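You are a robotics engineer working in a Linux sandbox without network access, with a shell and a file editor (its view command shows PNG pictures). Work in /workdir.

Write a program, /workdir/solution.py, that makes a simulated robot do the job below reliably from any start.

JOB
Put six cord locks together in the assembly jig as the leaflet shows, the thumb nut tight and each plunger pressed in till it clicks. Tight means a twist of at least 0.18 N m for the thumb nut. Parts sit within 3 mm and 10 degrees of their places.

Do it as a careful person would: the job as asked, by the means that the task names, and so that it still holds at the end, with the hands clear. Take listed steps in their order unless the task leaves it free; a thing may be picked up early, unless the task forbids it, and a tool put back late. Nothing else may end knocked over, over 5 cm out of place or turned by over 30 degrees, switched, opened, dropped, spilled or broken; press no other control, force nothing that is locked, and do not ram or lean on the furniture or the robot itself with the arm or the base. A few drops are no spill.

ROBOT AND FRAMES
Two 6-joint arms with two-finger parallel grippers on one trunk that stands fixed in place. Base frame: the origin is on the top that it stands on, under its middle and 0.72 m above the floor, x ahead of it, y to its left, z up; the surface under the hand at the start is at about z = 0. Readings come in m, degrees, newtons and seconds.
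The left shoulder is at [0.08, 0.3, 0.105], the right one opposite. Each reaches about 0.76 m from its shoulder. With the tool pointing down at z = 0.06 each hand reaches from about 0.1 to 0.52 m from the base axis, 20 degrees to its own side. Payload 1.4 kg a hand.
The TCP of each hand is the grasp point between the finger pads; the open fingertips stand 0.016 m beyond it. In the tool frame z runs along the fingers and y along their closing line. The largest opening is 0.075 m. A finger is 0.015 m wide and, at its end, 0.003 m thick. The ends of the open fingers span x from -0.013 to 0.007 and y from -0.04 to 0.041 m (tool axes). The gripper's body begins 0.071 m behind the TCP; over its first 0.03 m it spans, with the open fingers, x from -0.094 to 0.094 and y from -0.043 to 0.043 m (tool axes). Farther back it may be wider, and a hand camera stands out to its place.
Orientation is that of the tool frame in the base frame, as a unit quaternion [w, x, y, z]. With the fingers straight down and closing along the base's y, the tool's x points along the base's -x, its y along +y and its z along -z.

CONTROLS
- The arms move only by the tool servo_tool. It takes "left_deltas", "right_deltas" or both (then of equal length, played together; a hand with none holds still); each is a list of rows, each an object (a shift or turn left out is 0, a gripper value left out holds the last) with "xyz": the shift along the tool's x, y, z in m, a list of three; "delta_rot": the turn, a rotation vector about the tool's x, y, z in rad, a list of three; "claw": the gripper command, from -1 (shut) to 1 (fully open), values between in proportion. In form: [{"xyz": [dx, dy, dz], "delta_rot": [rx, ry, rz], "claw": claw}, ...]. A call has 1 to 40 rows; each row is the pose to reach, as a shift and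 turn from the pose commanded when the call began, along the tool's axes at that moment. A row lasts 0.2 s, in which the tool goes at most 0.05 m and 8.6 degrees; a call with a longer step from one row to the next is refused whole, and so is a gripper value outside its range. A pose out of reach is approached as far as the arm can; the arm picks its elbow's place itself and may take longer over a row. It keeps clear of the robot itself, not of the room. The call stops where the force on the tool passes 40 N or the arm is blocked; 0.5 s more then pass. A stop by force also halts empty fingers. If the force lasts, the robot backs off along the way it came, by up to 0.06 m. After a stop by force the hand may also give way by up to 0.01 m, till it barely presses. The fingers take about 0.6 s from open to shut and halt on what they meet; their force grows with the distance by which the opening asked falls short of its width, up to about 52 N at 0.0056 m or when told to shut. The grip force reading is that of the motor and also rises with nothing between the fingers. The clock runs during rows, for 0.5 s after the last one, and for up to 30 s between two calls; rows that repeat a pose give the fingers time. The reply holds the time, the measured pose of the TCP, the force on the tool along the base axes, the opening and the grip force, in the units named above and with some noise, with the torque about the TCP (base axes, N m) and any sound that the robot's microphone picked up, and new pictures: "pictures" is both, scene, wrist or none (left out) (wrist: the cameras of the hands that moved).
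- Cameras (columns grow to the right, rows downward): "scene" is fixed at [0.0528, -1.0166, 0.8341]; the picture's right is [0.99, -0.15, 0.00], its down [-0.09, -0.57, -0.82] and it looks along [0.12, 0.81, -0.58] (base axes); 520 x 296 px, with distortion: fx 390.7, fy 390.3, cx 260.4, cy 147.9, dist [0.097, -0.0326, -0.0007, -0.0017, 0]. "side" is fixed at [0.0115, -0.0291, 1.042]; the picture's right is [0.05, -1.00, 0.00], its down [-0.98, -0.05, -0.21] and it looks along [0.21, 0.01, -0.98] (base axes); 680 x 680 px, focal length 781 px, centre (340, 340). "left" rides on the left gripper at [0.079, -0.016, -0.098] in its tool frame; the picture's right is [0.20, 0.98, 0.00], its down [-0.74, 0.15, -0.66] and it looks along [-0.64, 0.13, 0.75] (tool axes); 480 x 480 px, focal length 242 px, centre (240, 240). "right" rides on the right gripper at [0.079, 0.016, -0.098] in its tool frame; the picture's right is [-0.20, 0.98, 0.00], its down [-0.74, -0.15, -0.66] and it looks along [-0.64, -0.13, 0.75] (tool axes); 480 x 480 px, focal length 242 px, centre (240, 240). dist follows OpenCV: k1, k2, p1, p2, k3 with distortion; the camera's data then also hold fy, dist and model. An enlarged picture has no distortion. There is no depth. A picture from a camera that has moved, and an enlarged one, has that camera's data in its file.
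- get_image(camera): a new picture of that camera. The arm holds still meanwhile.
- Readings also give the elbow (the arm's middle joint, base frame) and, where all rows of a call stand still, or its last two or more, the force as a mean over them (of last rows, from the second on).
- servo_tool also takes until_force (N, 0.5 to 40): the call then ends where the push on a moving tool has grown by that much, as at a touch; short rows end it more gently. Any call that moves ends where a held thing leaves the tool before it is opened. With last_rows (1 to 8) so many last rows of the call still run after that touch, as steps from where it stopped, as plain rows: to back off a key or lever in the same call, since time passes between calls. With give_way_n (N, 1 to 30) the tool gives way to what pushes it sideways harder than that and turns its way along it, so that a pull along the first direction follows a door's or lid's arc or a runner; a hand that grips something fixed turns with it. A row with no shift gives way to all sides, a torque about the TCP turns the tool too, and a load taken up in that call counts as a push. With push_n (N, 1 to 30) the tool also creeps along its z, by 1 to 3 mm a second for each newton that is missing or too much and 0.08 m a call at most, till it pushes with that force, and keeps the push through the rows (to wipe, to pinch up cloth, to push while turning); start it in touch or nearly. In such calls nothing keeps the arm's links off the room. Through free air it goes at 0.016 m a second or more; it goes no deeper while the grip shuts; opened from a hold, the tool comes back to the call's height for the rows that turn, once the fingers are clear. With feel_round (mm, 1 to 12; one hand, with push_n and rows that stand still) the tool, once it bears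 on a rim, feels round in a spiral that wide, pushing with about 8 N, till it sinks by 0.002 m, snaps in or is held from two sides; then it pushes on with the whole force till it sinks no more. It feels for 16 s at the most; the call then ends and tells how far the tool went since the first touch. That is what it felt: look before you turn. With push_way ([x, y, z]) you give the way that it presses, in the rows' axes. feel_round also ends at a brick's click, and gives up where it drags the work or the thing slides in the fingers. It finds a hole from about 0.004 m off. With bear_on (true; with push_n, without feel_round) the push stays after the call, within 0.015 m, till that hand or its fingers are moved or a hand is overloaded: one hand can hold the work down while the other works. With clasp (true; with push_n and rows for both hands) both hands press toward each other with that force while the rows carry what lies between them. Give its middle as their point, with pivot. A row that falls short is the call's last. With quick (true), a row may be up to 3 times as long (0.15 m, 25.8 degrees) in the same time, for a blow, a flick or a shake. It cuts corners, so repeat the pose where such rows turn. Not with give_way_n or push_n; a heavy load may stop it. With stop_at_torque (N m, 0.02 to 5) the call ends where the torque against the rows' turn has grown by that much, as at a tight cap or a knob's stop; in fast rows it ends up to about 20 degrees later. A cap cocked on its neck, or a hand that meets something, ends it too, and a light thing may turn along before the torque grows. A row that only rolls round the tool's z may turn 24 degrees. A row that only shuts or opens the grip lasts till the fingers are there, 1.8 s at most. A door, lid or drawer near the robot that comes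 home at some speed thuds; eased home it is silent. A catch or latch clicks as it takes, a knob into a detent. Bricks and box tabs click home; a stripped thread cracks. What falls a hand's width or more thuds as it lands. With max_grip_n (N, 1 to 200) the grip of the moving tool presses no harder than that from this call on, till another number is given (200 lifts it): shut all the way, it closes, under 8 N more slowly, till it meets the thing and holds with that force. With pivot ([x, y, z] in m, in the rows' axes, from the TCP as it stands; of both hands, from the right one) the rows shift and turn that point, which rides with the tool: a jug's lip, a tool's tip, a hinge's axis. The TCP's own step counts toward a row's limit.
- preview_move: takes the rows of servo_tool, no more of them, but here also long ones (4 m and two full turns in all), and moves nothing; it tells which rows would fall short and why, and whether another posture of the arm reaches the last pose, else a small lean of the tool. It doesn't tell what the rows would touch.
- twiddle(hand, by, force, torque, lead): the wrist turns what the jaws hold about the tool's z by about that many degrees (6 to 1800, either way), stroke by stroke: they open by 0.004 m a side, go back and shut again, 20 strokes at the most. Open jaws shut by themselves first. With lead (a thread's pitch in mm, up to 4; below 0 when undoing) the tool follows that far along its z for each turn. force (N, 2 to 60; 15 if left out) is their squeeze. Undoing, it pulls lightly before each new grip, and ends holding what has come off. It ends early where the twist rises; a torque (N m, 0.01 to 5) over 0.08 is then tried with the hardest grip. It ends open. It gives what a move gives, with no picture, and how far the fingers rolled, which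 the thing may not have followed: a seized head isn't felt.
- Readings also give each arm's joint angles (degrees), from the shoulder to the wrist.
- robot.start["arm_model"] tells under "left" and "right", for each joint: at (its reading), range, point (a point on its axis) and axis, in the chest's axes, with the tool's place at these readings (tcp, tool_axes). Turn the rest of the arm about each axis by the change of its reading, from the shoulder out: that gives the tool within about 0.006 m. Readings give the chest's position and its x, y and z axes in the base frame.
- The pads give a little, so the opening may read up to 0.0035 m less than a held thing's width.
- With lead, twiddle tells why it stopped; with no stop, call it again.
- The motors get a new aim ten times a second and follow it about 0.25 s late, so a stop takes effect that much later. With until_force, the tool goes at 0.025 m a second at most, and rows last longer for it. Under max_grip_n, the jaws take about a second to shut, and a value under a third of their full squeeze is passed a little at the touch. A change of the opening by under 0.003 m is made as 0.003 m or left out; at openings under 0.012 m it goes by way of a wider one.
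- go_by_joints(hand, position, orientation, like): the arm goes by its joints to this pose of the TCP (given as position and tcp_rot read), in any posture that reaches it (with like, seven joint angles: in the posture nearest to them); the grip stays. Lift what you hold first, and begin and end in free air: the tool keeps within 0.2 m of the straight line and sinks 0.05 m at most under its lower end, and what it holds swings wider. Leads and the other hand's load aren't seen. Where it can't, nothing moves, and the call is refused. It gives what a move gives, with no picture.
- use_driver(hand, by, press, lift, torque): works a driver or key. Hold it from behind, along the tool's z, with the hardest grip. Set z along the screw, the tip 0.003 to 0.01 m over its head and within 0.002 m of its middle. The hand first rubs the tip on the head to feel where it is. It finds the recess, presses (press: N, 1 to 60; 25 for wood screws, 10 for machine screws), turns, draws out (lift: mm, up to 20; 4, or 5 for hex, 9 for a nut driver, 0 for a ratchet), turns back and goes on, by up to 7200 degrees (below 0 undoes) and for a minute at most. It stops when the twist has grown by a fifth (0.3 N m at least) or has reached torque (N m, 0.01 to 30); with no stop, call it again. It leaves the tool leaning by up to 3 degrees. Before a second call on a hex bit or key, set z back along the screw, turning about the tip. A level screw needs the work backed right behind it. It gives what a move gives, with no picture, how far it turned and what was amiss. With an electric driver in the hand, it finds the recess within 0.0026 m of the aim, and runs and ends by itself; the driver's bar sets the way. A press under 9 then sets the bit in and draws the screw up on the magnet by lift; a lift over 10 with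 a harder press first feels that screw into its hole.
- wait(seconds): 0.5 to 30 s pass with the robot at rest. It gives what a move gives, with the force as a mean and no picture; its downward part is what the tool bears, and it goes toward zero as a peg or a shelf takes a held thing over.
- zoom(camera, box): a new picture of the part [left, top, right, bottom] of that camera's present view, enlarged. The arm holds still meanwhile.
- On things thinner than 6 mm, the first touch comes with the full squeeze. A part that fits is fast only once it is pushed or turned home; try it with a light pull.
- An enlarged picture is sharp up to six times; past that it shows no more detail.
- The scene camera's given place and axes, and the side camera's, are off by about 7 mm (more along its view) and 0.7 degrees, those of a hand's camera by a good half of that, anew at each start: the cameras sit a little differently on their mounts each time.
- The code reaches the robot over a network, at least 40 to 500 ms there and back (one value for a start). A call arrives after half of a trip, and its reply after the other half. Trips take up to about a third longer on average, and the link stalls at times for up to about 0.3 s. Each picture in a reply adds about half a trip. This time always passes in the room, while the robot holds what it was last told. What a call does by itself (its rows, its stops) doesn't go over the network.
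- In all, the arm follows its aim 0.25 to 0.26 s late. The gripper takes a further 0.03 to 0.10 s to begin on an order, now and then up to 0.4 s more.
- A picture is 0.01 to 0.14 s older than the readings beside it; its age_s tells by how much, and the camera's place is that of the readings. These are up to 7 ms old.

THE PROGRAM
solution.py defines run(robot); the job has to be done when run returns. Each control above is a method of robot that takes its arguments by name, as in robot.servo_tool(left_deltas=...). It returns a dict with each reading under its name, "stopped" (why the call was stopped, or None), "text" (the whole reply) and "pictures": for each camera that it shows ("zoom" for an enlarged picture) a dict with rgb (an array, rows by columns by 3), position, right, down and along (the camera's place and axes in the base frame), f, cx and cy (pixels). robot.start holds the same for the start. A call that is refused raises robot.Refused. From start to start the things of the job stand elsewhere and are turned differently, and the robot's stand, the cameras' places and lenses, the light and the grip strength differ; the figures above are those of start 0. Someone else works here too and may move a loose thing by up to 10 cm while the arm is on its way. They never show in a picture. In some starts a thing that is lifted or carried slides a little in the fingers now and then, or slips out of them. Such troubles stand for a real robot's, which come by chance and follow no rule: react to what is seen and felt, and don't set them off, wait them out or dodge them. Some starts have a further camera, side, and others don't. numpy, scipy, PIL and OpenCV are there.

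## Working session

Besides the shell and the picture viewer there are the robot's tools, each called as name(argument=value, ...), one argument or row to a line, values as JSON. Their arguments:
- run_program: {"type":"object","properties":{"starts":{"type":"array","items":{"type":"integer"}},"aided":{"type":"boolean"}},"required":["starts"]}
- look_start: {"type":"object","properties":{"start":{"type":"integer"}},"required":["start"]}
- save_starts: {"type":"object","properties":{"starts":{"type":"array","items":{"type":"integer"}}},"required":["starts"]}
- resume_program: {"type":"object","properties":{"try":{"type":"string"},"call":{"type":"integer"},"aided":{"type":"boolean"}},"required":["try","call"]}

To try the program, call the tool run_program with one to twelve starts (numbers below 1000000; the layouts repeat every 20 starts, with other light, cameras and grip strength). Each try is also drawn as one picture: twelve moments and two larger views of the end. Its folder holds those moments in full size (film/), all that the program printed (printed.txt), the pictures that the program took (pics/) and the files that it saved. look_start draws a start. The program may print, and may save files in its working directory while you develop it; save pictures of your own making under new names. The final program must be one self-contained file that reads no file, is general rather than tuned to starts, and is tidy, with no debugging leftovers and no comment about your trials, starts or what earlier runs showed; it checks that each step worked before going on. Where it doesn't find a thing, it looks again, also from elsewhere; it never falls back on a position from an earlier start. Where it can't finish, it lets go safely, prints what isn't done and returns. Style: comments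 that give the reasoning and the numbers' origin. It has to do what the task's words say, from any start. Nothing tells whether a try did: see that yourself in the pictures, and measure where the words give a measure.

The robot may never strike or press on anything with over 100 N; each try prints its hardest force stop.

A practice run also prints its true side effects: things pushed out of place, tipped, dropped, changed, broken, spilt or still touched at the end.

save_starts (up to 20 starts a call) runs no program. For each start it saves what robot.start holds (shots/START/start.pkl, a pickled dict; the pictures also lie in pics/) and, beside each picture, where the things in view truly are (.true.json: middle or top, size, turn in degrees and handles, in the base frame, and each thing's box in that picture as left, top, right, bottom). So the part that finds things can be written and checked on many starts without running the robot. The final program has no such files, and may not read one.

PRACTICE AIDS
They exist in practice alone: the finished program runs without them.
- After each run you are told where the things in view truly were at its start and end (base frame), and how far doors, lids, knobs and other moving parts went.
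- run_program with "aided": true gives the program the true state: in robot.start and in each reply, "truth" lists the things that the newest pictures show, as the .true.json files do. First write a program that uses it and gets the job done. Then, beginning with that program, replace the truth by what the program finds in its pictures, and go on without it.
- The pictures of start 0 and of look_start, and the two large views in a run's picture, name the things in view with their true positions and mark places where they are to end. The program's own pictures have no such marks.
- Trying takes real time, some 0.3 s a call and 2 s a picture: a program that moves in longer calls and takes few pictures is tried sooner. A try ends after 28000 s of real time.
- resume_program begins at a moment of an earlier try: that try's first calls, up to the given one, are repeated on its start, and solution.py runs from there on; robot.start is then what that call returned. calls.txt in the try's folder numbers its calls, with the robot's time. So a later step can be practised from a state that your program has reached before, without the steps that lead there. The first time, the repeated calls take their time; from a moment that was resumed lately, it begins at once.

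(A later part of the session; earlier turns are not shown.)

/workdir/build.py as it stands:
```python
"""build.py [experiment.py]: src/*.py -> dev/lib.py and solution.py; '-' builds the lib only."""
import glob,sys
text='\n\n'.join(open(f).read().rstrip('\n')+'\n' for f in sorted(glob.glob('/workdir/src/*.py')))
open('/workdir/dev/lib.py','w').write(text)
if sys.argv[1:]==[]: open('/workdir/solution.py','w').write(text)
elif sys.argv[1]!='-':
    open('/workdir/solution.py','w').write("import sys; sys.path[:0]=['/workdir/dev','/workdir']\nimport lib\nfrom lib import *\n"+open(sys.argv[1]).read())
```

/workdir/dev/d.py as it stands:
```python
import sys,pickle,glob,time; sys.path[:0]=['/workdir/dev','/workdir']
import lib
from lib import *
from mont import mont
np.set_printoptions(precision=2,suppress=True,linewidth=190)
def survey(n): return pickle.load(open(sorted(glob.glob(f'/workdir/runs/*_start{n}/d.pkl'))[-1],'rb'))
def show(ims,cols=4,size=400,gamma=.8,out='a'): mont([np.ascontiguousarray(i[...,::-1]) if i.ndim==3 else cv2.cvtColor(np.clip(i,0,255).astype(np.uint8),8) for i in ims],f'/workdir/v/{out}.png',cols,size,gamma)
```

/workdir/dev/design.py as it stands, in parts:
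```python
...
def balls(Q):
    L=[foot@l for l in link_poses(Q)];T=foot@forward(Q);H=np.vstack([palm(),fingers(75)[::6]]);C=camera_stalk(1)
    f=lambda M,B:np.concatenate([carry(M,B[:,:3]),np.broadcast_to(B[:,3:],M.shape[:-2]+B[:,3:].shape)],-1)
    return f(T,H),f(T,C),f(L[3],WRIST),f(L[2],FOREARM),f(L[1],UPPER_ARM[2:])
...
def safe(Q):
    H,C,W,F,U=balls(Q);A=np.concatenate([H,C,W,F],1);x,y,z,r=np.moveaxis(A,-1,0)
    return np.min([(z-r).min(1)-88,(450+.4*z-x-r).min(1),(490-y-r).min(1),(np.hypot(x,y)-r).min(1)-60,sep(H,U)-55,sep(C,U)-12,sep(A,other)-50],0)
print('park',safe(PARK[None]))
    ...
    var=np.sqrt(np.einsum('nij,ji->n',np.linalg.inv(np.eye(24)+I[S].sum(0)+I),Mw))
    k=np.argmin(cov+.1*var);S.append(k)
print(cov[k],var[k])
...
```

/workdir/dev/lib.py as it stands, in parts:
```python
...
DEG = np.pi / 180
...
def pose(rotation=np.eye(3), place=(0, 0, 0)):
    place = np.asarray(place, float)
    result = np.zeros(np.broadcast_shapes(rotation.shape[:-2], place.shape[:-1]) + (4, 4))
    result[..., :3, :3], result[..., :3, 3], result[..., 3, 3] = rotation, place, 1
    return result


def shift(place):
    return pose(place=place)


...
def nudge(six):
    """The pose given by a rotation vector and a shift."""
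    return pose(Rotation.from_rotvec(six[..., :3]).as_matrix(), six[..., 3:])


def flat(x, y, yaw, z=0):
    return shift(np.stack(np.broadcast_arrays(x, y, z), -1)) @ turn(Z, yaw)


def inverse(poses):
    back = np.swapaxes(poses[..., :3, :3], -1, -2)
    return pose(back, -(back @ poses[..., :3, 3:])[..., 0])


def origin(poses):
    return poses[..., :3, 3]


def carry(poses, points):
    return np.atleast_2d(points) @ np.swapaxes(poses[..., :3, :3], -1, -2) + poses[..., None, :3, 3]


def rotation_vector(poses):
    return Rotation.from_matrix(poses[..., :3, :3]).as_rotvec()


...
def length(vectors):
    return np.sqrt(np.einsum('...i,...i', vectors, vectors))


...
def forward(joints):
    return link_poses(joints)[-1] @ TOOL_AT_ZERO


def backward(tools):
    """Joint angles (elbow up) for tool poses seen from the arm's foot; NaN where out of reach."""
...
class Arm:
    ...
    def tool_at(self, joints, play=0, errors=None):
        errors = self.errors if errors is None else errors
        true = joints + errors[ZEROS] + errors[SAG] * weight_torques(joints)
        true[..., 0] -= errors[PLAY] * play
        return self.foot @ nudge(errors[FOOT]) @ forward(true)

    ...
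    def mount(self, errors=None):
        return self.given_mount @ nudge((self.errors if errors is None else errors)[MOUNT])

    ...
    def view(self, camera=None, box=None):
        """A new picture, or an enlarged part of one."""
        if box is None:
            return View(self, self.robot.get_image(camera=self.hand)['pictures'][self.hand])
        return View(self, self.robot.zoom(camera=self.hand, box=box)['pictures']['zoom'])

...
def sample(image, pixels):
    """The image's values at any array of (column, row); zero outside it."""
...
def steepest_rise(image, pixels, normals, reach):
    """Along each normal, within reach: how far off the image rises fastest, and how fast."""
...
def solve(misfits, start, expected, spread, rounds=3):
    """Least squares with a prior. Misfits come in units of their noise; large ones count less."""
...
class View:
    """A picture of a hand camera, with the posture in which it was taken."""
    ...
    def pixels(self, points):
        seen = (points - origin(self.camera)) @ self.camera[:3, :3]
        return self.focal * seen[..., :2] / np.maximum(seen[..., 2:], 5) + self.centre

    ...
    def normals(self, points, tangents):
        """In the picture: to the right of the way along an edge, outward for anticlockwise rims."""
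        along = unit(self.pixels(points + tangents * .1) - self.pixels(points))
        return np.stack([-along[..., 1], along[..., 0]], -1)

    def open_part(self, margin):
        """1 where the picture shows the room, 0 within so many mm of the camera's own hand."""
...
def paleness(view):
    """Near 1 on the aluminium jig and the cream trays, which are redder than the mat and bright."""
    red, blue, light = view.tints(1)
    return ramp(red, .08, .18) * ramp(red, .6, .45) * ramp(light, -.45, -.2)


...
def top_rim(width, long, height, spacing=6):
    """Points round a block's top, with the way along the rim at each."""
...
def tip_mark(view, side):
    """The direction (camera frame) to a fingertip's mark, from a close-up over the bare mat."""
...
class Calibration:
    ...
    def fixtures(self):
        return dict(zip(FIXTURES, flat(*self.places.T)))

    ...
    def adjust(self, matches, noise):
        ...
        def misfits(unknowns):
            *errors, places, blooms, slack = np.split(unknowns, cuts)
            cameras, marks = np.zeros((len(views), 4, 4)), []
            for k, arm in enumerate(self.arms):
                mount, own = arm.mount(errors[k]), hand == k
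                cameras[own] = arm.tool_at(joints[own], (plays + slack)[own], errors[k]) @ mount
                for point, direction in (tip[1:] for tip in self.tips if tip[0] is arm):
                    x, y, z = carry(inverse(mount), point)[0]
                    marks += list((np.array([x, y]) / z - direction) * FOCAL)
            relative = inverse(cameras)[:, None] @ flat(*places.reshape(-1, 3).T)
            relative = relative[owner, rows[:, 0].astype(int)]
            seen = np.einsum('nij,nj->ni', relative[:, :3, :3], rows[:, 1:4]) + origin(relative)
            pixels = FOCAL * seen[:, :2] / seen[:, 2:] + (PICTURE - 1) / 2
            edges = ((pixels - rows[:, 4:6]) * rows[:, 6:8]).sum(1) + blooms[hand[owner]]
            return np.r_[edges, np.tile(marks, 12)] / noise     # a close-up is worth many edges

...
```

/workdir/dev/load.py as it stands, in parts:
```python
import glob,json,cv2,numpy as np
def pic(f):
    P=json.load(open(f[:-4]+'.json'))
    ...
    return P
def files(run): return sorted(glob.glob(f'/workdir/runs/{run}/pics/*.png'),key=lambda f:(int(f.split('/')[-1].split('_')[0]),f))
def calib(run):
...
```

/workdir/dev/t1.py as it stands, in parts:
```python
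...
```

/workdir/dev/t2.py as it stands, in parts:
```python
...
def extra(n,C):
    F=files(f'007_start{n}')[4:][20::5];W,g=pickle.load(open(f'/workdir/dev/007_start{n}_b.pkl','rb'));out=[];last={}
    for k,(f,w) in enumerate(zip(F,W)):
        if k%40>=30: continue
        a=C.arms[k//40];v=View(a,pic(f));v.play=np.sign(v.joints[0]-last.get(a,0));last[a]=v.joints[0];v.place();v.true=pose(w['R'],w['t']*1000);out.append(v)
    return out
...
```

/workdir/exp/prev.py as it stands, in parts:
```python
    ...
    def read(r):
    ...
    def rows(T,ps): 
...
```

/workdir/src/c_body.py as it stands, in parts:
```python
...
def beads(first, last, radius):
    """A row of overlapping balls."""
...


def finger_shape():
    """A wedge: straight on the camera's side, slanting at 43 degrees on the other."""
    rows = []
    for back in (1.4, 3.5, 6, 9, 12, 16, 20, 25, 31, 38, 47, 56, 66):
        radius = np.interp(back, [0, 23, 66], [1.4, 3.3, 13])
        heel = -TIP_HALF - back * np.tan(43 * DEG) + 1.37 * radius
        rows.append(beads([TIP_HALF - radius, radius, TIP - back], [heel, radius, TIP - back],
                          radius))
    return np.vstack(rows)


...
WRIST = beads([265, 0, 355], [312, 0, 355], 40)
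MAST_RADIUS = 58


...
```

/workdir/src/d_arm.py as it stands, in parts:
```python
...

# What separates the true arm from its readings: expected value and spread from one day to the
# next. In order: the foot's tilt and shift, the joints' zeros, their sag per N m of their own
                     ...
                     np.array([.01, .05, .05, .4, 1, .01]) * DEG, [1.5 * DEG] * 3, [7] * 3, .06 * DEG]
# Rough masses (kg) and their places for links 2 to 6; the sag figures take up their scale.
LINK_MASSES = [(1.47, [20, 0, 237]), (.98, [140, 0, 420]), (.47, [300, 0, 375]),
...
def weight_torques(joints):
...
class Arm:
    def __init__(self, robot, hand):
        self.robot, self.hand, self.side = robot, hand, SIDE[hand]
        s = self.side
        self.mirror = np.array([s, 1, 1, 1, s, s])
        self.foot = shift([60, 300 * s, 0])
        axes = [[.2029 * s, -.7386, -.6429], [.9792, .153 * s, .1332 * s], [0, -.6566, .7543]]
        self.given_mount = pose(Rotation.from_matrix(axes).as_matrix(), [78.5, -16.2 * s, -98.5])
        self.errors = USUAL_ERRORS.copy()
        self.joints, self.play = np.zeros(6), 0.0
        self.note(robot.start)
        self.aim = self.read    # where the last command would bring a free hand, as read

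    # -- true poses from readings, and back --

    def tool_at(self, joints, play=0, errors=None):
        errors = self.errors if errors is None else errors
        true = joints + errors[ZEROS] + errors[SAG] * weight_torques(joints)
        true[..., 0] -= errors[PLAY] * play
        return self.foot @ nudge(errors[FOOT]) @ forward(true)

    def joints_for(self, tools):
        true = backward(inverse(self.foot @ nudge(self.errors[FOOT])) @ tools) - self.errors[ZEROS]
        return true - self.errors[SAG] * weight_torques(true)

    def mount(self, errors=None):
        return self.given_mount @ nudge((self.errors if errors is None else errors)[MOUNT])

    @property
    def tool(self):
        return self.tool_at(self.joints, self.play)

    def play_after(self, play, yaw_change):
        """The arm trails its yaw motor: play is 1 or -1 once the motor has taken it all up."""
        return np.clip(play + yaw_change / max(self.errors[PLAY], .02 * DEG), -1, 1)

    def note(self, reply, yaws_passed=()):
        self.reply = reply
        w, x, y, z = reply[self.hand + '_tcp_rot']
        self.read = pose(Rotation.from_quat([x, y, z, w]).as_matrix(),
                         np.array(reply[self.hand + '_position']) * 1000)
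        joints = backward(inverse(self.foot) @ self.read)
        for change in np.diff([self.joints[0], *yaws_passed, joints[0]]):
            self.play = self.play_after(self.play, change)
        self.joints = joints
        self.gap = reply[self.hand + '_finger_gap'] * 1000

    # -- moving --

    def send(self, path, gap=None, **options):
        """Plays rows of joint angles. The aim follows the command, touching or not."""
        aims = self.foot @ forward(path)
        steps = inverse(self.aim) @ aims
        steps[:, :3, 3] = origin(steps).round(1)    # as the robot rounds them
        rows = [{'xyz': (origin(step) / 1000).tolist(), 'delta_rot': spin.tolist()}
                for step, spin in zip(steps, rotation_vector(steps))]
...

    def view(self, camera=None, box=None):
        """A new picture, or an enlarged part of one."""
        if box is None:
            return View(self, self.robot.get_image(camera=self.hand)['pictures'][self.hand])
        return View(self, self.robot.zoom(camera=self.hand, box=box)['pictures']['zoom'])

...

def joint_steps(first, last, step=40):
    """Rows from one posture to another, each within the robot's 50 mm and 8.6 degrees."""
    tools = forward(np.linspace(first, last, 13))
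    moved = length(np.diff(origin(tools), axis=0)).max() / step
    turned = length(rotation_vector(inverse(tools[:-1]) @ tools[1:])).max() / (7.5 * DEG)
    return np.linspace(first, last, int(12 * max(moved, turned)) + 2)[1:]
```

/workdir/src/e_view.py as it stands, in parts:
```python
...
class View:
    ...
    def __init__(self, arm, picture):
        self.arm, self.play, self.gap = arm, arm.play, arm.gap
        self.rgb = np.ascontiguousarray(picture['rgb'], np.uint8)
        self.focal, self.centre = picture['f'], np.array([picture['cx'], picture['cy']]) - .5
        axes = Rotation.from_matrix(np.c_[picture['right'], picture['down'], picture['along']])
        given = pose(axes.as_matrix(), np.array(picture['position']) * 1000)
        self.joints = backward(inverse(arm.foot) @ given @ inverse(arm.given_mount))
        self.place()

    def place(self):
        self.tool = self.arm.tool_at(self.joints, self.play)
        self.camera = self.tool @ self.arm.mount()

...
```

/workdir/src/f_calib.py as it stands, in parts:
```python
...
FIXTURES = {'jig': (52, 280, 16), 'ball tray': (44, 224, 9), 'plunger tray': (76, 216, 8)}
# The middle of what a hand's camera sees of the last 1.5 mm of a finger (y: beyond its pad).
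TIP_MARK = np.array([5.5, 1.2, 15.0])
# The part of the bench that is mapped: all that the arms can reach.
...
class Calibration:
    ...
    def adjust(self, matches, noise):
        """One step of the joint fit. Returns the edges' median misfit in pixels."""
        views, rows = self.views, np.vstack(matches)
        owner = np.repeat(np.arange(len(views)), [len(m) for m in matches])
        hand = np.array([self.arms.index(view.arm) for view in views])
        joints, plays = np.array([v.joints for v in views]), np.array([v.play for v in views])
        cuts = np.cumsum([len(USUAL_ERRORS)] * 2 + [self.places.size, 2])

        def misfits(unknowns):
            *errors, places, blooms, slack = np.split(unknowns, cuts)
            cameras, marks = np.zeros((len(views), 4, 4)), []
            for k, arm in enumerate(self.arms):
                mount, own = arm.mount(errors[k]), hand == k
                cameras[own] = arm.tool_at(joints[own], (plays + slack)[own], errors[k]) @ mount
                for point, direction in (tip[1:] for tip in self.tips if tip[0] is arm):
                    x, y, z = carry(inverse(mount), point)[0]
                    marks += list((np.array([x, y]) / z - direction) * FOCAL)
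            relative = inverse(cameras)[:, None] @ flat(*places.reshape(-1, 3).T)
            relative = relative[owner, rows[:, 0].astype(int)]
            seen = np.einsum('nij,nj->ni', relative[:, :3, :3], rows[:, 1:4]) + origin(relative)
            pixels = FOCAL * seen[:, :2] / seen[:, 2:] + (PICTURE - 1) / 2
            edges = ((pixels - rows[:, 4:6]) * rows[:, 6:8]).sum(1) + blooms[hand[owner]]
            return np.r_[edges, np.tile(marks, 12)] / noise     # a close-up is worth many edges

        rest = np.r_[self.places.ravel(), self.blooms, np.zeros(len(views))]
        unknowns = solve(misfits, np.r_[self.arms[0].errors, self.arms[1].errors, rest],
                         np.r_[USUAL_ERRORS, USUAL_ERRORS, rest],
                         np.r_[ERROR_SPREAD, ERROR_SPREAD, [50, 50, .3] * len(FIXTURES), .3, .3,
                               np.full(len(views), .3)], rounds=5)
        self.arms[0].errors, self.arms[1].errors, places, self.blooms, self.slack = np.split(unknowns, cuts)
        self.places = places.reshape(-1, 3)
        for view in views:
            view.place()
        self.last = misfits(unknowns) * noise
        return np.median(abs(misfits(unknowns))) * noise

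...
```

View /workdir/v/a.png

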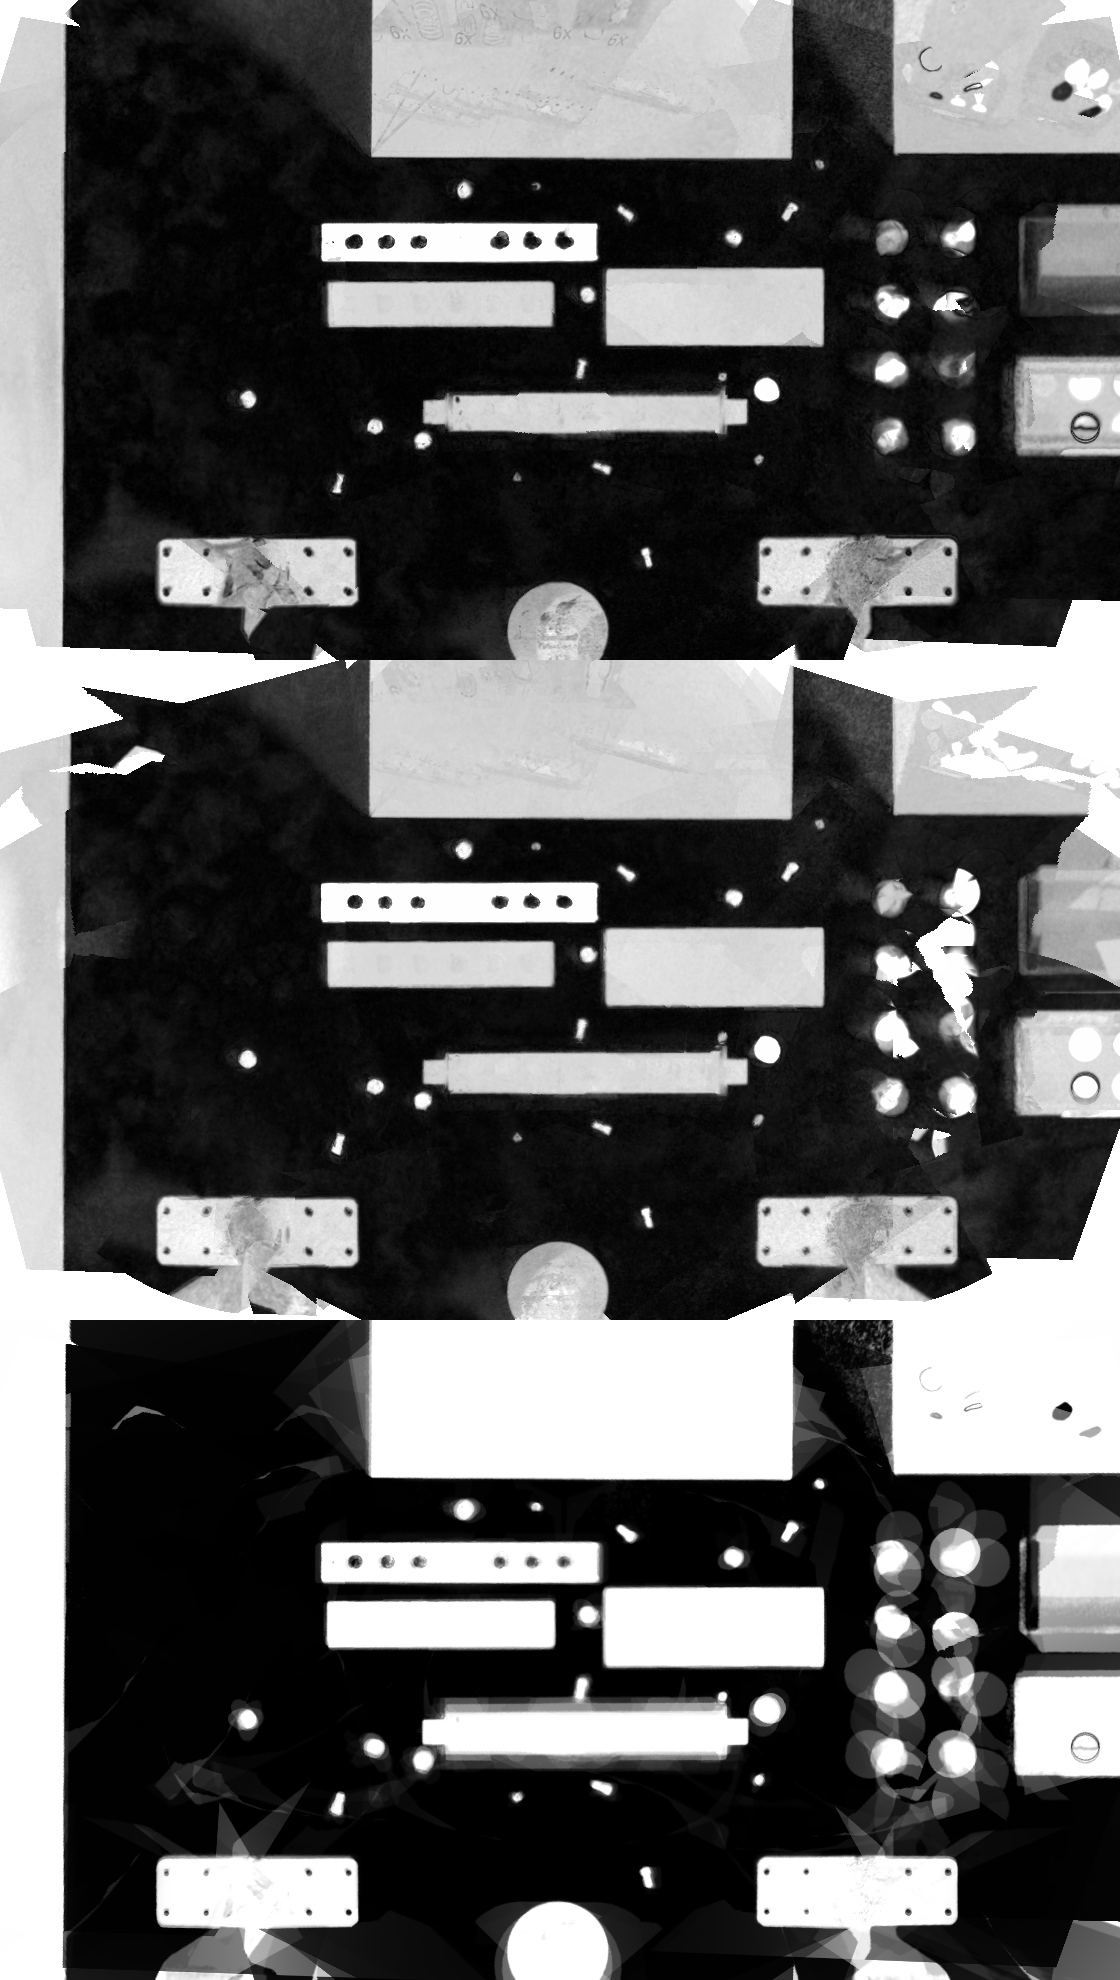

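```bash
cd /workdir/dev && cat > t4.py <<'E'
from t2 import *
import load
def rim_all(view,C,reach,dims):
    pale=paleness(view);rows=[];clear=view.open_part(2);clear[:,474:486]=0;clear[394:406]=0
    for k,(size,place) in enumerate(zip(dims,C.fixtures.values())):
        local,tg=top_rim(*size);P=carry(place,local);px,N=view.pixels(P),view.normals(P,tg@place[:3,:3].T)
        o,rise=steepest_rise(-view.rgb[...,0].astype('f'),px,N,reach);wall=((view.pixels(P*[1,1,0])-px)*N).sum(1)
        seen=px+o[:,None]*N;g=(rise>5)&((wall<0)|(wall>reach+4))&(sample(clear,seen)==1)&(sample(pale,seen-4*N)>.5)
        rows.append(np.c_[np.full(len(local),k),local/size,(seen-view.centre)/view.focal,N,wall>0][g])
    return np.vstack(rows)
for n in (0,5):
    C,t=calib(n);E=extra(n,C);C.views=C.views+E;C.fit()
    Q=[x['Q'] for k,x in enumerate(load.calib(f'007_start{n}')) if k%40<30];V=[]
    for q,e,s in zip(Q,E,C.slack[28:]): v=View(e.arm,q);v.p0=e.play;v.play=e.play+s;v.place();V.append(v)
    dims=np.array(list(FIXTURES.values()),float);M=[rim_all(v,C,4,dims) for v in V];rows=np.vstack(M);own=np.repeat(np.arange(60),[len(m) for m in M]);fx=rows[:,0].astype(int)
    J=np.array([v.joints for v in V]);pl=np.array([v.p0 for v in V]);hand=np.arange(60)//30
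    def f(x):
        e0,e1,pc,dm,bl,sl=np.split(x,[25,50,59,68,72]);cam=np.vstack([a.tool_at(J[hand==k],(pl+sl)[hand==k],e)@a.mount(e) for k,(a,e) in enumerate(zip(C.arms,(e0,e1)))])
        R=(inverse(cam)[:,None]@flat(*pc.reshape(-1,3).T))[own,fx];s=np.einsum('nij,nj->ni',R[:,:3,:3],rows[:,1:4]*dm.reshape(3,3)[fx])+origin(R)
        return (((s[:,:2]/s[:,2:]-rows[:,4:6])*rows[:,6:8]).sum(1)*484+bl[hand[own]*2+rows[:,8].astype(int)])/.3
    for tight in (0,1):
        sp=ERROR_SPREAD.copy()
        if tight: sp[:2]=1e-5
        x=np.r_[C.arms[0].errors,C.arms[1].errors,C.places.ravel(),dims.ravel(),np.zeros(64)];ex=x.copy();ex[:50]=np.r_[USUAL_ERRORS,USUAL_ERRORS]
        for it in range(3): x=solve(f,x,ex,np.r_[sp,sp,[50,50,.3]*3,[2]*9,[1]*4,[.5]*60],5)
        print('tight',tight,np.median(abs(f(x)))*.3,x[59:68],x[68:72],x[72:].std())
        for a,e in zip(C.arms,(x[:25],x[25:50])):
            print(e[:3]/DEG,e[3:6],e[6:12]/DEG,e[13:17]/DEG,e[18:21]/DEG,e[21:24],e[24:]/DEG)
            m=a.mount(e);print('     tips',[origin(m)+r*(15-m[2,3])/r[2] for r in [m[:3,:3]@np.r_[t[2],1] for t in C.tips if t[0] is a]])
E
time python3 t4.py | grep -v tipdiff
```

```text
ball tray 0.54 plunger tray 0.43 jig 0.32 0 misfit 0.119 2085 t 2.7 tips [ 0.38 -0.11 -0.16 -0.12 -0.17  0.34 -0.29 -0.3 ] [0.26 0.42] slack 0.89
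tight 0 0.2163432090389002 [ 51.77 279.92  16.19  43.95 223.87   9.34  75.95 215.89   8.38] [0.31 0.23 0.51 0.31] 0.7810813809078757
[ 0.41 -0.55  0.5 ] [-0.36  2.05 -1.84] [ 0.09 -0.64  0.7   0.38 -1.84 -2.19] [ 0.07 -0.09  0.76  1.16] [-0.22 -0.67  0.72] [ 2.48 -2.58  3.27] [0.15]
     tips [array([ 4.11, 39.77, 15.  ]), array([  5.56, -37.79,  15.  ])]
[ 0.04 -0.74 -0.14] [-0.73 -1.44 -0.2 ] [-0.02  0.31 -0.54  0.26  1.58 -1.21] [0.04 0.11 0.4  1.61] [ 0.23 -0.2   0.39] [ 2.7  -3.31  7.9 ] [0.2]
     tips [array([ 6.21, 38.84, 15.  ]), array([  5.95, -37.4 ,  15.  ])]
tight 1 0.2697588902695979 [ 51.74 279.89  15.98  43.68 223.71   8.16  75.51 215.73   7.39] [ 0.56 -0.08  0.64  0.32] 0.8146259510556931
[ 0.   -0.    0.43] [-0.28  1.93  1.21] [ 0.08 -0.28 -0.16  0.24 -1.67 -2.19] [0.08 0.07 0.73 1.37] [-0.19 -0.61  0.77] [ 2.11 -3.17  4.21] [0.17]
     tips [array([ 4.7 , 39.03, 15.  ]), array([  6.18, -37.72,  15.  ])]
[-0.   -0.   -0.21] [-0.87 -1.51  2.09] [-0.03  0.03 -0.95  0.22  1.52 -1.19] [0.05 0.19 0.41 1.58] [ 0.2  -0.23  0.33] [ 2.89 -3.93  8.52] [0.2]
     tips [array([ 6.79, 38.76, 15.  ]), array([  6.45, -36.89,  15.  ])]
ball tray 0.59 plunger tray 0.46 jig 0.36 5 misfit 0.121 1996 t 2.5 tips [ 0.25 -0.35  0.19  0.28 -0.19  0.44 -0.29 -0.29] [0.14 0.16] slack 0.48
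tight 0 0.21699416720224177 [ 51.97 279.75  15.95  44.17 224.04   9.04  76.14 216.16   8.06] [0.11 0.13 0.2  0.07] 0.9136691055328731
[ 0.38 -0.41 -0.79] [-0.64 -0.1  -0.56] [-0.14 -0.82  0.9  -1.09  1.3   1.31] [ 0.06 -0.11  0.56  0.92] [-0.06  0.8  -0.38] [  0.88   2.63 -10.32] [0.2]
     tips [array([ 5.18, 38.7 , 15.  ]), array([  4.54, -39.46,  15.  ])]
[-0.07 -1.22 -0.47] [0.75 0.08 0.43] [-0.08  0.58  0.35 -0.08  0.28  0.03] [0.04 0.02 0.56 1.63] [-0.12  0.02 -0.1 ] [ 0.54 -3.06 -1.29] [0.23]
     tips [array([ 6.21, 38.81, 15.  ]), array([  5.77, -37.82,  15.  ])]
tight 1 0.2584171793309945 [ 52.03 279.29  15.66  44.08 224.69   7.76  75.78 216.66   6.5 ] [ 0.21 -0.49  0.44 -0.54] 0.8860908924085056
[ 0.   -0.   -0.65] [-0.63  0.29  2.91] [-0.11  0.    1.17 -1.39  1.34  1.24] [ 0.04 -0.16  0.71  1.07] [-0.1   0.82 -0.38] [  0.78   2.58 -10.56] [0.19]
     tips [array([ 5.13, 38.7 , 15.  ]), array([  4.5 , -39.58,  15.  ])]
[-0.   -0.   -0.47] [ 0.43 -0.27  4.03] [-0.08  0.7  -0.57  0.1   0.12  0.15] [0.04 0.1  0.68 1.44] [-0.2  -0.01 -0.21] [ 0.69 -3.9  -1.23] [0.2]
     tips [array([ 7.05, 38.85, 15.  ]), array([  6.44, -37.46,  15.  ])]
real	0m21.796s
user	0m24.276s
sys	0m1.280s
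```

```bash
cd /workdir/dev && python3 - <<'E'
s=open('t4.py').read()
s=s.replace("for tight in (0,1):","for tight in (0,):").replace("[.5]*60","[2]*60")
s=s[:s.index("        for a,e in zip(C.arms,(x[:25]")]+'''        dev=-(pl+x[72:])*np.where(hand==0,x[24],x[49])/DEG
        for k in (0,1):
            for s in (1,-1):
                i=np.where((hand==k)&(pl==s))[0];i=i[np.argsort(dev[i])];print(k,s,dev[i],np.round(np.diff(J[:,0],prepend=0)[i]/DEG).astype(int))
'''
exec(s)
E
python3 - <<'E'
from t1 import *
from load import files,pic
for n in (0,5):
  arms,V,F,t=survey(n);Fs=files(f'007_start{n}')[4:24]
  for a,fs in zip(arms,(Fs[:10],Fs[10:])):
    Z_=[View(a,pic(f)) for f in fs];m=lambda k,s:a.given_mount[:3,:3]@np.r_[tip_mark(Z_[k],s),1]
    try: r=np.array([m(1,1),m(4,1),m(5,-1),m(2,-1)]);y=r[:,1]/r[:,2];D=37.5/(y[0]-y[1]+y[2]-y[3]);print(D,y*D,(y[0]-y[3])*D)
    except Exception as e: print(e)
E
```

```text
tipdiff [-73.36 100.6 ] 75.0
tipdiff [199.51 265.28] 75.0
ball tray 0.54 plunger tray 0.43 jig 0.32 0 misfit 0.119 2085 t 2.5 tips [ 0.38 -0.11 -0.16 -0.12 -0.17  0.34 -0.29 -0.3 ] [0.26 0.42] slack 0.89
tight 0 0.1953535718824664 [ 51.77 279.94  16.18  43.96 223.89   9.33  75.96 215.93   8.38] [0.31 0.22 0.51 0.31] 0.8238857764246081
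0 1 [-0.2  -0.18 -0.17 -0.17 -0.17 -0.14 -0.13 -0.11 -0.1  -0.08 -0.08 -0.07 -0.06 -0.01  0.04  0.08] [ 3 14 12  5  7  9 18  5  3  6 24  8 12 22  1 13]
0 -1 [-0.07  0.02  0.02  0.03  0.04  0.08  0.09  0.1   0.11  0.14  0.15  0.16  0.2   0.21] [-27  -1 -19 -31 -24 -39  -1  -3  -7  -1  -3  -4 -10 -37]
1 1 [-0.35 -0.2  -0.17 -0.17 -0.15 -0.15 -0.14 -0.14 -0.08 -0.06 -0.06 -0.06 -0.05  0.01  0.02  0.02  0.13  0.13] [ 5  0  1  2 41 13  1  0 12  6  1  1 10  2 26 95 18 24]
1 -1 [-0.21 -0.1  -0.05 -0.03 -0.02  0.04  0.08  0.11  0.15  0.17  0.2   0.24] [-38 -39  -6 -14 -10 -18  -6  -4  -7 -18  -2  -3]
tipdiff [-208.79  230.12] 74.89999999999999
tipdiff [-43.03 218.74] 74.89999999999999
tipdiff [-124.51  259.8 ] 74.89999999999999
ball tray 0.59 plunger tray 0.46 jig 0.36 5 misfit 0.121 1996 t 2.3 tips [ 0.25 -0.35  0.19  0.28 -0.19  0.44 -0.29 -0.29] [0.14 0.16] slack 0.48
tight 0 0.17652042018887584 [ 51.97 279.76  15.95  44.18 224.08   9.04  76.15 216.19   8.06] [0.11 0.13 0.2  0.07] 0.9934854611236005
0 1 [-0.25 -0.22 -0.21 -0.14 -0.12 -0.12 -0.09 -0.09 -0.06 -0.06 -0.06 -0.04 -0.01  0.04  0.1   0.21] [12  3  7 18 12  4  9 15 24  6  5  3  8  2 21 13]
0 -1 [-0.22 -0.12 -0.07 -0.04 -0.01  0.03  0.1   0.11  0.11  0.11  0.14  0.18  0.21  0.24] [-31 -27 -39 -19 -36  -1  -8  -2  -1 -24  -1  -3 -10  -4]
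1 1 [-0.41 -0.24 -0.24 -0.2  -0.19 -0.16 -0.15 -0.14 -0.14 -0.07 -0.04 -0.03  0.01  0.02  0.03  0.08  0.11  0.16] [ 6 11  0  3  1 13  6  2  1  2  1 12  0 26 41 24 94 18]
1 -1 [-0.16 -0.11 -0.07 -0.03  0.07  0.08  0.09  0.1   0.14  0.15  0.16  0.24] [ -6 -14 -38 -18 -10 -40  -4  -6  -7 -19  -1  -2]
315.4316106891351 [130.72 138.41  32.38 -12.81] 143.5281494084155
96.60781670364692 [ 19.22   4.35 -34.26 -56.9 ] 76.11164403514944
112.78306578661471 [67.33 28.22 -5.87 -4.25] 71.58376848044769
126.72280700973845 [  4.08 -12.86 -41.48 -62.04] 66.11439999640189
```

```bash
cd /workdir && python3 - <<'E'
s=open('src/c_body.py').read()
s=s.replace("    return np.vstack(rows)\n","    return np.vstack(rows + [beads([-95, 6, -54], [-95, 18, -54], 6)])\n")
s=s.replace('''"""A wedge: straight on the camera's side, slanting at 43 degrees on the other."""''','''"""A wedge: straight on the camera's side, slanting at 43 degrees to a heel on the other."""''')
s=s.replace("MAST_RADIUS = 58\n","")
s=s.replace('''def finger_shape''','''def moved(poses, balls):
    centres = carry(poses, balls[:, :3])
    return np.concatenate([centres, np.broadcast_to(balls[:, 3:], centres.shape[:-1] + (1,))], -1)


def separation(some, others):
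    """The narrowest gap between two sets of balls."""
    apart = length(some[..., :, None, :3] - others[..., None, :, :3])
    return (apart - some[..., :, None, 3] - others[..., None, :, 3]).min((-1, -2))


def finger_shape''')
open('src/c_body.py','w').write(s)
s=open('src/d_arm.py').read()
a=s.index('# What separates');b=s.index('# Rough masses')
s=s[:a]+'''# What separates the true arm from its readings, as expected values and spreads. In order: the
# foot's tilt and shift, the joints' zeros, their sag per N m of the arm's own weight, the fingers'
# shift from the wrist, and the camera's tilt and shift on its mount.
FOOT, ZEROS, SAG, HAND, MOUNT = slice(0, 6), slice(6, 12), slice(12, 18), slice(18, 21), slice(21, 27)
USUAL_ERRORS = np.r_[np.zeros(12), np.array([0, .045, .04, .5, 1.2, 0]) * DEG, np.zeros(9)]
ERROR_SPREAD = np.r_[[DEG] * 3, [3] * 3, np.array([.5, .5, .5, 2, 2, 2]) * DEG,
                     np.array([.01, .025, .04, .25, .6, .01]) * DEG, [1.5] * 3, [DEG] * 3, 4, 4, 8]
YAW_PLAY = .14 * DEG    # the first joint's backlash either way, which no reading shows
'''+s[b:]
a=s.index("        self.joints, self.play = ");b=s.index("    # -- moving --")
s=s[:a]+'''        self.note(robot.start)
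        self.aim = self.read    # where the last command would bring a free hand, as read

    # -- true poses from readings, and back --

    def tool_at(self, joints, errors=None):
        errors = self.errors if errors is None else errors
        true = joints + errors[ZEROS] + errors[SAG] * weight_torques(joints)
        return self.foot @ nudge(errors[FOOT]) @ forward(true) @ shift(errors[HAND])

    def joints_for(self, tools):
        foot, hand = self.foot @ nudge(self.errors[FOOT]), shift(self.errors[HAND])
        true = backward(inverse(foot) @ tools @ inverse(hand)) - self.errors[ZEROS]
        return true - self.errors[SAG] * weight_torques(true)

    def mount(self, errors=None):
        return self.given_mount @ nudge((self.errors if errors is None else errors)[MOUNT])

    @property
    def tool(self):
        return self.tool_at(self.joints)

    def note(self, reply):
        self.reply = reply
        w, x, y, z = reply[self.hand + '_tcp_rot']
        self.read = pose(Rotation.from_quat([x, y, z, w]).as_matrix(),
                         np.array(reply[self.hand + '_position']) * 1000)
        self.joints = backward(inverse(self.foot) @ self.read)
        self.gap = reply[self.hand + '_finger_gap'] * 1000

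'''+s[b:]
s=s.replace("def view(self, camera=None, box=None)","def view(self, box=None)")
a=s.index('def joint_steps')
s=s[:a]+'''def joint_steps(first, last):
    """Rows from one posture to another, eased at both ends and within 50 mm and 8.6 degrees."""
    tools = forward(np.linspace(first, last, 13))
    shifted = length(np.diff(origin(tools), axis=0)).max() / 45
    turned = length(rotation_vector(inverse(tools[:-1]) @ tools[1:])).max() / (7.8 * DEG)
    speeds = np.r_[.2, .5, np.ones(int(12 * max(shifted, turned))), .5, .2, .05]
    return first + np.cumsum(speeds)[:, None] / speeds.sum() * (last - first)
'''
open('src/d_arm.py','w').write(s)
s=open('src/e_view.py').read()
s=s.replace("self.arm, self.play, self.gap = arm, arm.play, arm.gap","self.arm, self.gap = arm, arm.gap")
s=s.replace('''    def place(self):
        self.tool = self.arm.tool_at(self.joints, self.play)''','''    def place(self, yaw_play=0):
        self.tool = self.arm.tool_at(self.joints + np.r_[yaw_play, np.zeros(5)])''')
open('src/e_view.py','w').write(s)
s=open('src/f_calib.py').read()
s=s.replace("joints, plays = np.array([v.joints for v in views]), np.array([v.play for v in views])","joints = np.array([view.joints for view in views])")
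s=s.replace("blooms, slack = np.split","blooms, plays = np.split").replace("arm.tool_at(joints[own], (plays + slack)[own], errors[k]) @ mount","arm.tool_at((joints + np.outer(plays, np.eye(6)[0]))[own], errors[k]) @ mount")
s=s.replace("np.full(len(views), .3)]","np.full(len(views), YAW_PLAY)]").replace("self.blooms, self.slack = np.split","self.blooms, plays = np.split")
s=s.replace('''        for view in views:
            view.place()
''','''        for view, play in zip(views, plays):
            view.place(play)
        self.slack = plays / DEG
''').replace("np.tile(marks, 12)","np.tile(marks, 30)").replace("[5.5, 1.2, 15.0]","[5.4, 1.4, 15.3]").replace("last 1.5 mm","last 1.2 mm")
open('src/f_calib.py','w').write(s)
E
python3 build.py - && sed -i 's/(z-r).min(1)-88/(z-r).min(1)-95/; s/(490-y-r)/(455-y-r)/; s/cov+.1\*var/cov+.25*var/; s/40000,6/60000,6/; s/\[:5000\]/[:9000]/' dev/design.py && python3 dev/design.py | head -19; cd dev; python3 t2.py | grep -v tipd
```

```text
[267.3 329.1 193.4]
park [48.1]
2150
0.07558953552378626 0.20809071244856436
[8, -30, 38, -14, 20, -60] [185.5 411.2 140.6] [118.2 424.6 247.5] 2.0
[-42, -10, 34, -6, 28, -74] [247.8 286.2 132.8] [260.1 297.2 258.7] 2.0
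[-4, -24, 36, -8, 26, -80] [210.3 401.6 150.5] [191.  426.8 273.5] 3.0
[-10, 22, 4, -24, 36, -90] [436.7 368.9 113.8] [426.1 376.5 240.1] 2.0
[-42, 20, 0, -10, 42, -106] [410.8 176.1 156.9] [427.2 152.6 280.6] 2.0
[-56, 40, -38, -6, 8, -52] [345.8 -21.  123.5] [338.9  56.7 223.8] 7.0
[-74, -2, 24, -8, 10, -54] [170.9 145.3 114.3] [196.8 185.7 231.8] 1.0
[-68, -36, 32, -14, 4, 100] [100.9 114.4 166.9] [ 25.4  84.6 264.6] 1.0
[-18, -22, 38, -14, -20, 62] [169.  166.4 123.8] [139.6 135.4 243.4] 2.0
[4, -12, 40, -44, -42, 108] [338.7 176.8 142. ] [342.8 191.3 268.1] 2.0
[-58, -4, 22, -26, -18, 94] [132.9   7.6 133.7] [ 99.2 -19.5 253.1] 16.0
[-34, 38, -38, -6, -8, 110] [411.2 -14.2 143. ] [406.5 -76.  253.9] 16.0
[2, 24, -6, -10, -40, 88] [418.  171.9 156.3] [448.8 175.7 279.5] 17.0
[12, 18, -2, -14, -14, 80] [407.9 289.8 121.8] [425.3 238.4 236.6] 12.0
[8, -20, 15, -15, 0, 0] [267.3 329.1 193.4] [163.2 298.1 259.1] 12.0
ball tray 0.55 plunger tray 0.42 jig 0.33 0 misfit 0.070 2075 t 2.7 tips [ 0. -0. -0.  0. -0.  0. -0. -0.] [0.31 0.48] slack 0.13
   err mean [0.01 0.4  0.57] sd [0.55 0.57 0.2 ] rot [0.29 0.25 0.21]
   err mean [-0.   -0.42  0.38] sd [0.77 0.72 0.36] rot [0.31 0.27 0.13]
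0.0919233430624038 3697 [ 0. -0. -0.  0.  0.  0. -0. -0.] 0.13041719564198243
   err mean [-0.17  0.34  0.28] sd [0.47 0.63 0.39] rot [0.18 0.21 0.15]
   err mean [ 0.19 -0.34  0.57] sd [0.67 0.79 0.3 ] rot [0.21 0.25 0.14]
0.11724600944338481 9303 [ 0. -0. -0.  0.  0.  0. -0. -0.] 0.14334581969323704
   err mean [-0.08  0.18  0.09] sd [0.49 0.52 0.27] rot [0.07 0.24 0.17]
   err mean [ 0.1  -0.18  0.07] sd [0.69 0.64 0.17] rot [0.07 0.25 0.14]
[ 0.21 -0.55  0.41] [-0.19  1.95  0.07] [ 0.1  -0.17  0.24  0.21 -1.83 -3.33] [ 0.06 -0.02  0.84  1.18] [-42.36   2.34  57.04] [-0.  0. -0.] [   5.99 -188.62  150.01]
[ 0.18 -0.67 -0.2 ] [-0.31 -1.66 -1.41] [-0.05  0.19 -0.82  0.5   1.52 -1.12] [0.06 0.13 0.47 1.45] [-34.15  36.58 100.44] [ 0.   -0.01  0.01] [ 139.06 -141.25  348.57]
ball tray 0.57 plunger tray 0.46 jig 0.35 5 misfit 0.077 2151 t 2.5 tips [ 0.  0. -0. -0.  0.  0. -0.  0.] [0.23 0.23] slack 0.11
   err mean [0.04 0.18 0.55] sd [0.47 0.65 0.24] rot [0.35 0.4  0.15]
   err mean [-0.09 -0.52  0.1 ] sd [0.93 0.95 0.25] rot [0.09 0.19 0.16]
0.09561970427258618 3665 [-0.   -0.    0.   -0.    0.    0.   -0.01  0.  ] 0.13614840851226467
   err mean [-0.08 -0.08  0.62] sd [0.6  0.69 0.2 ] rot [0.17 0.35 0.17]
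   err mean [ 0.01 -0.15  0.43] sd [0.75 0.93 0.2 ] rot [0.08 0.13 0.17]
0.11364629768201497 9798 [-0. -0.  0. -0.  0.  0. -0. -0.] 0.1370946676441924
   err mean [-0.11  0.05  0.31] sd [0.52 0.49 0.13] rot [0.07 0.24 0.18]
   err mean [ 0.09 -0.25  0.34] sd [0.71 0.82 0.2 ] rot [0.08 0.23 0.17]
[ 0.12 -0.36 -0.77] [-1.08 -0.2  -1.46] [-0.19 -0.34 -0.21 -0.88  1.38  1.69] [0.06 0.03 0.44 0.44] [ -12.65   -3.76 -100.11] [-0.    0.01 -0.  ] [ 114.87  113.9  -557.67]
[-0.04 -1.1  -0.49] [ 1.05  0.22 -0.24] [-0.12  0.43  0.44  0.09  0.23  0.31] [ 0.05 -0.01  0.59  1.29] [-34.6   31.59  77.91] [-0. -0.  0.] [  39.39 -139.31 -153.26]
```

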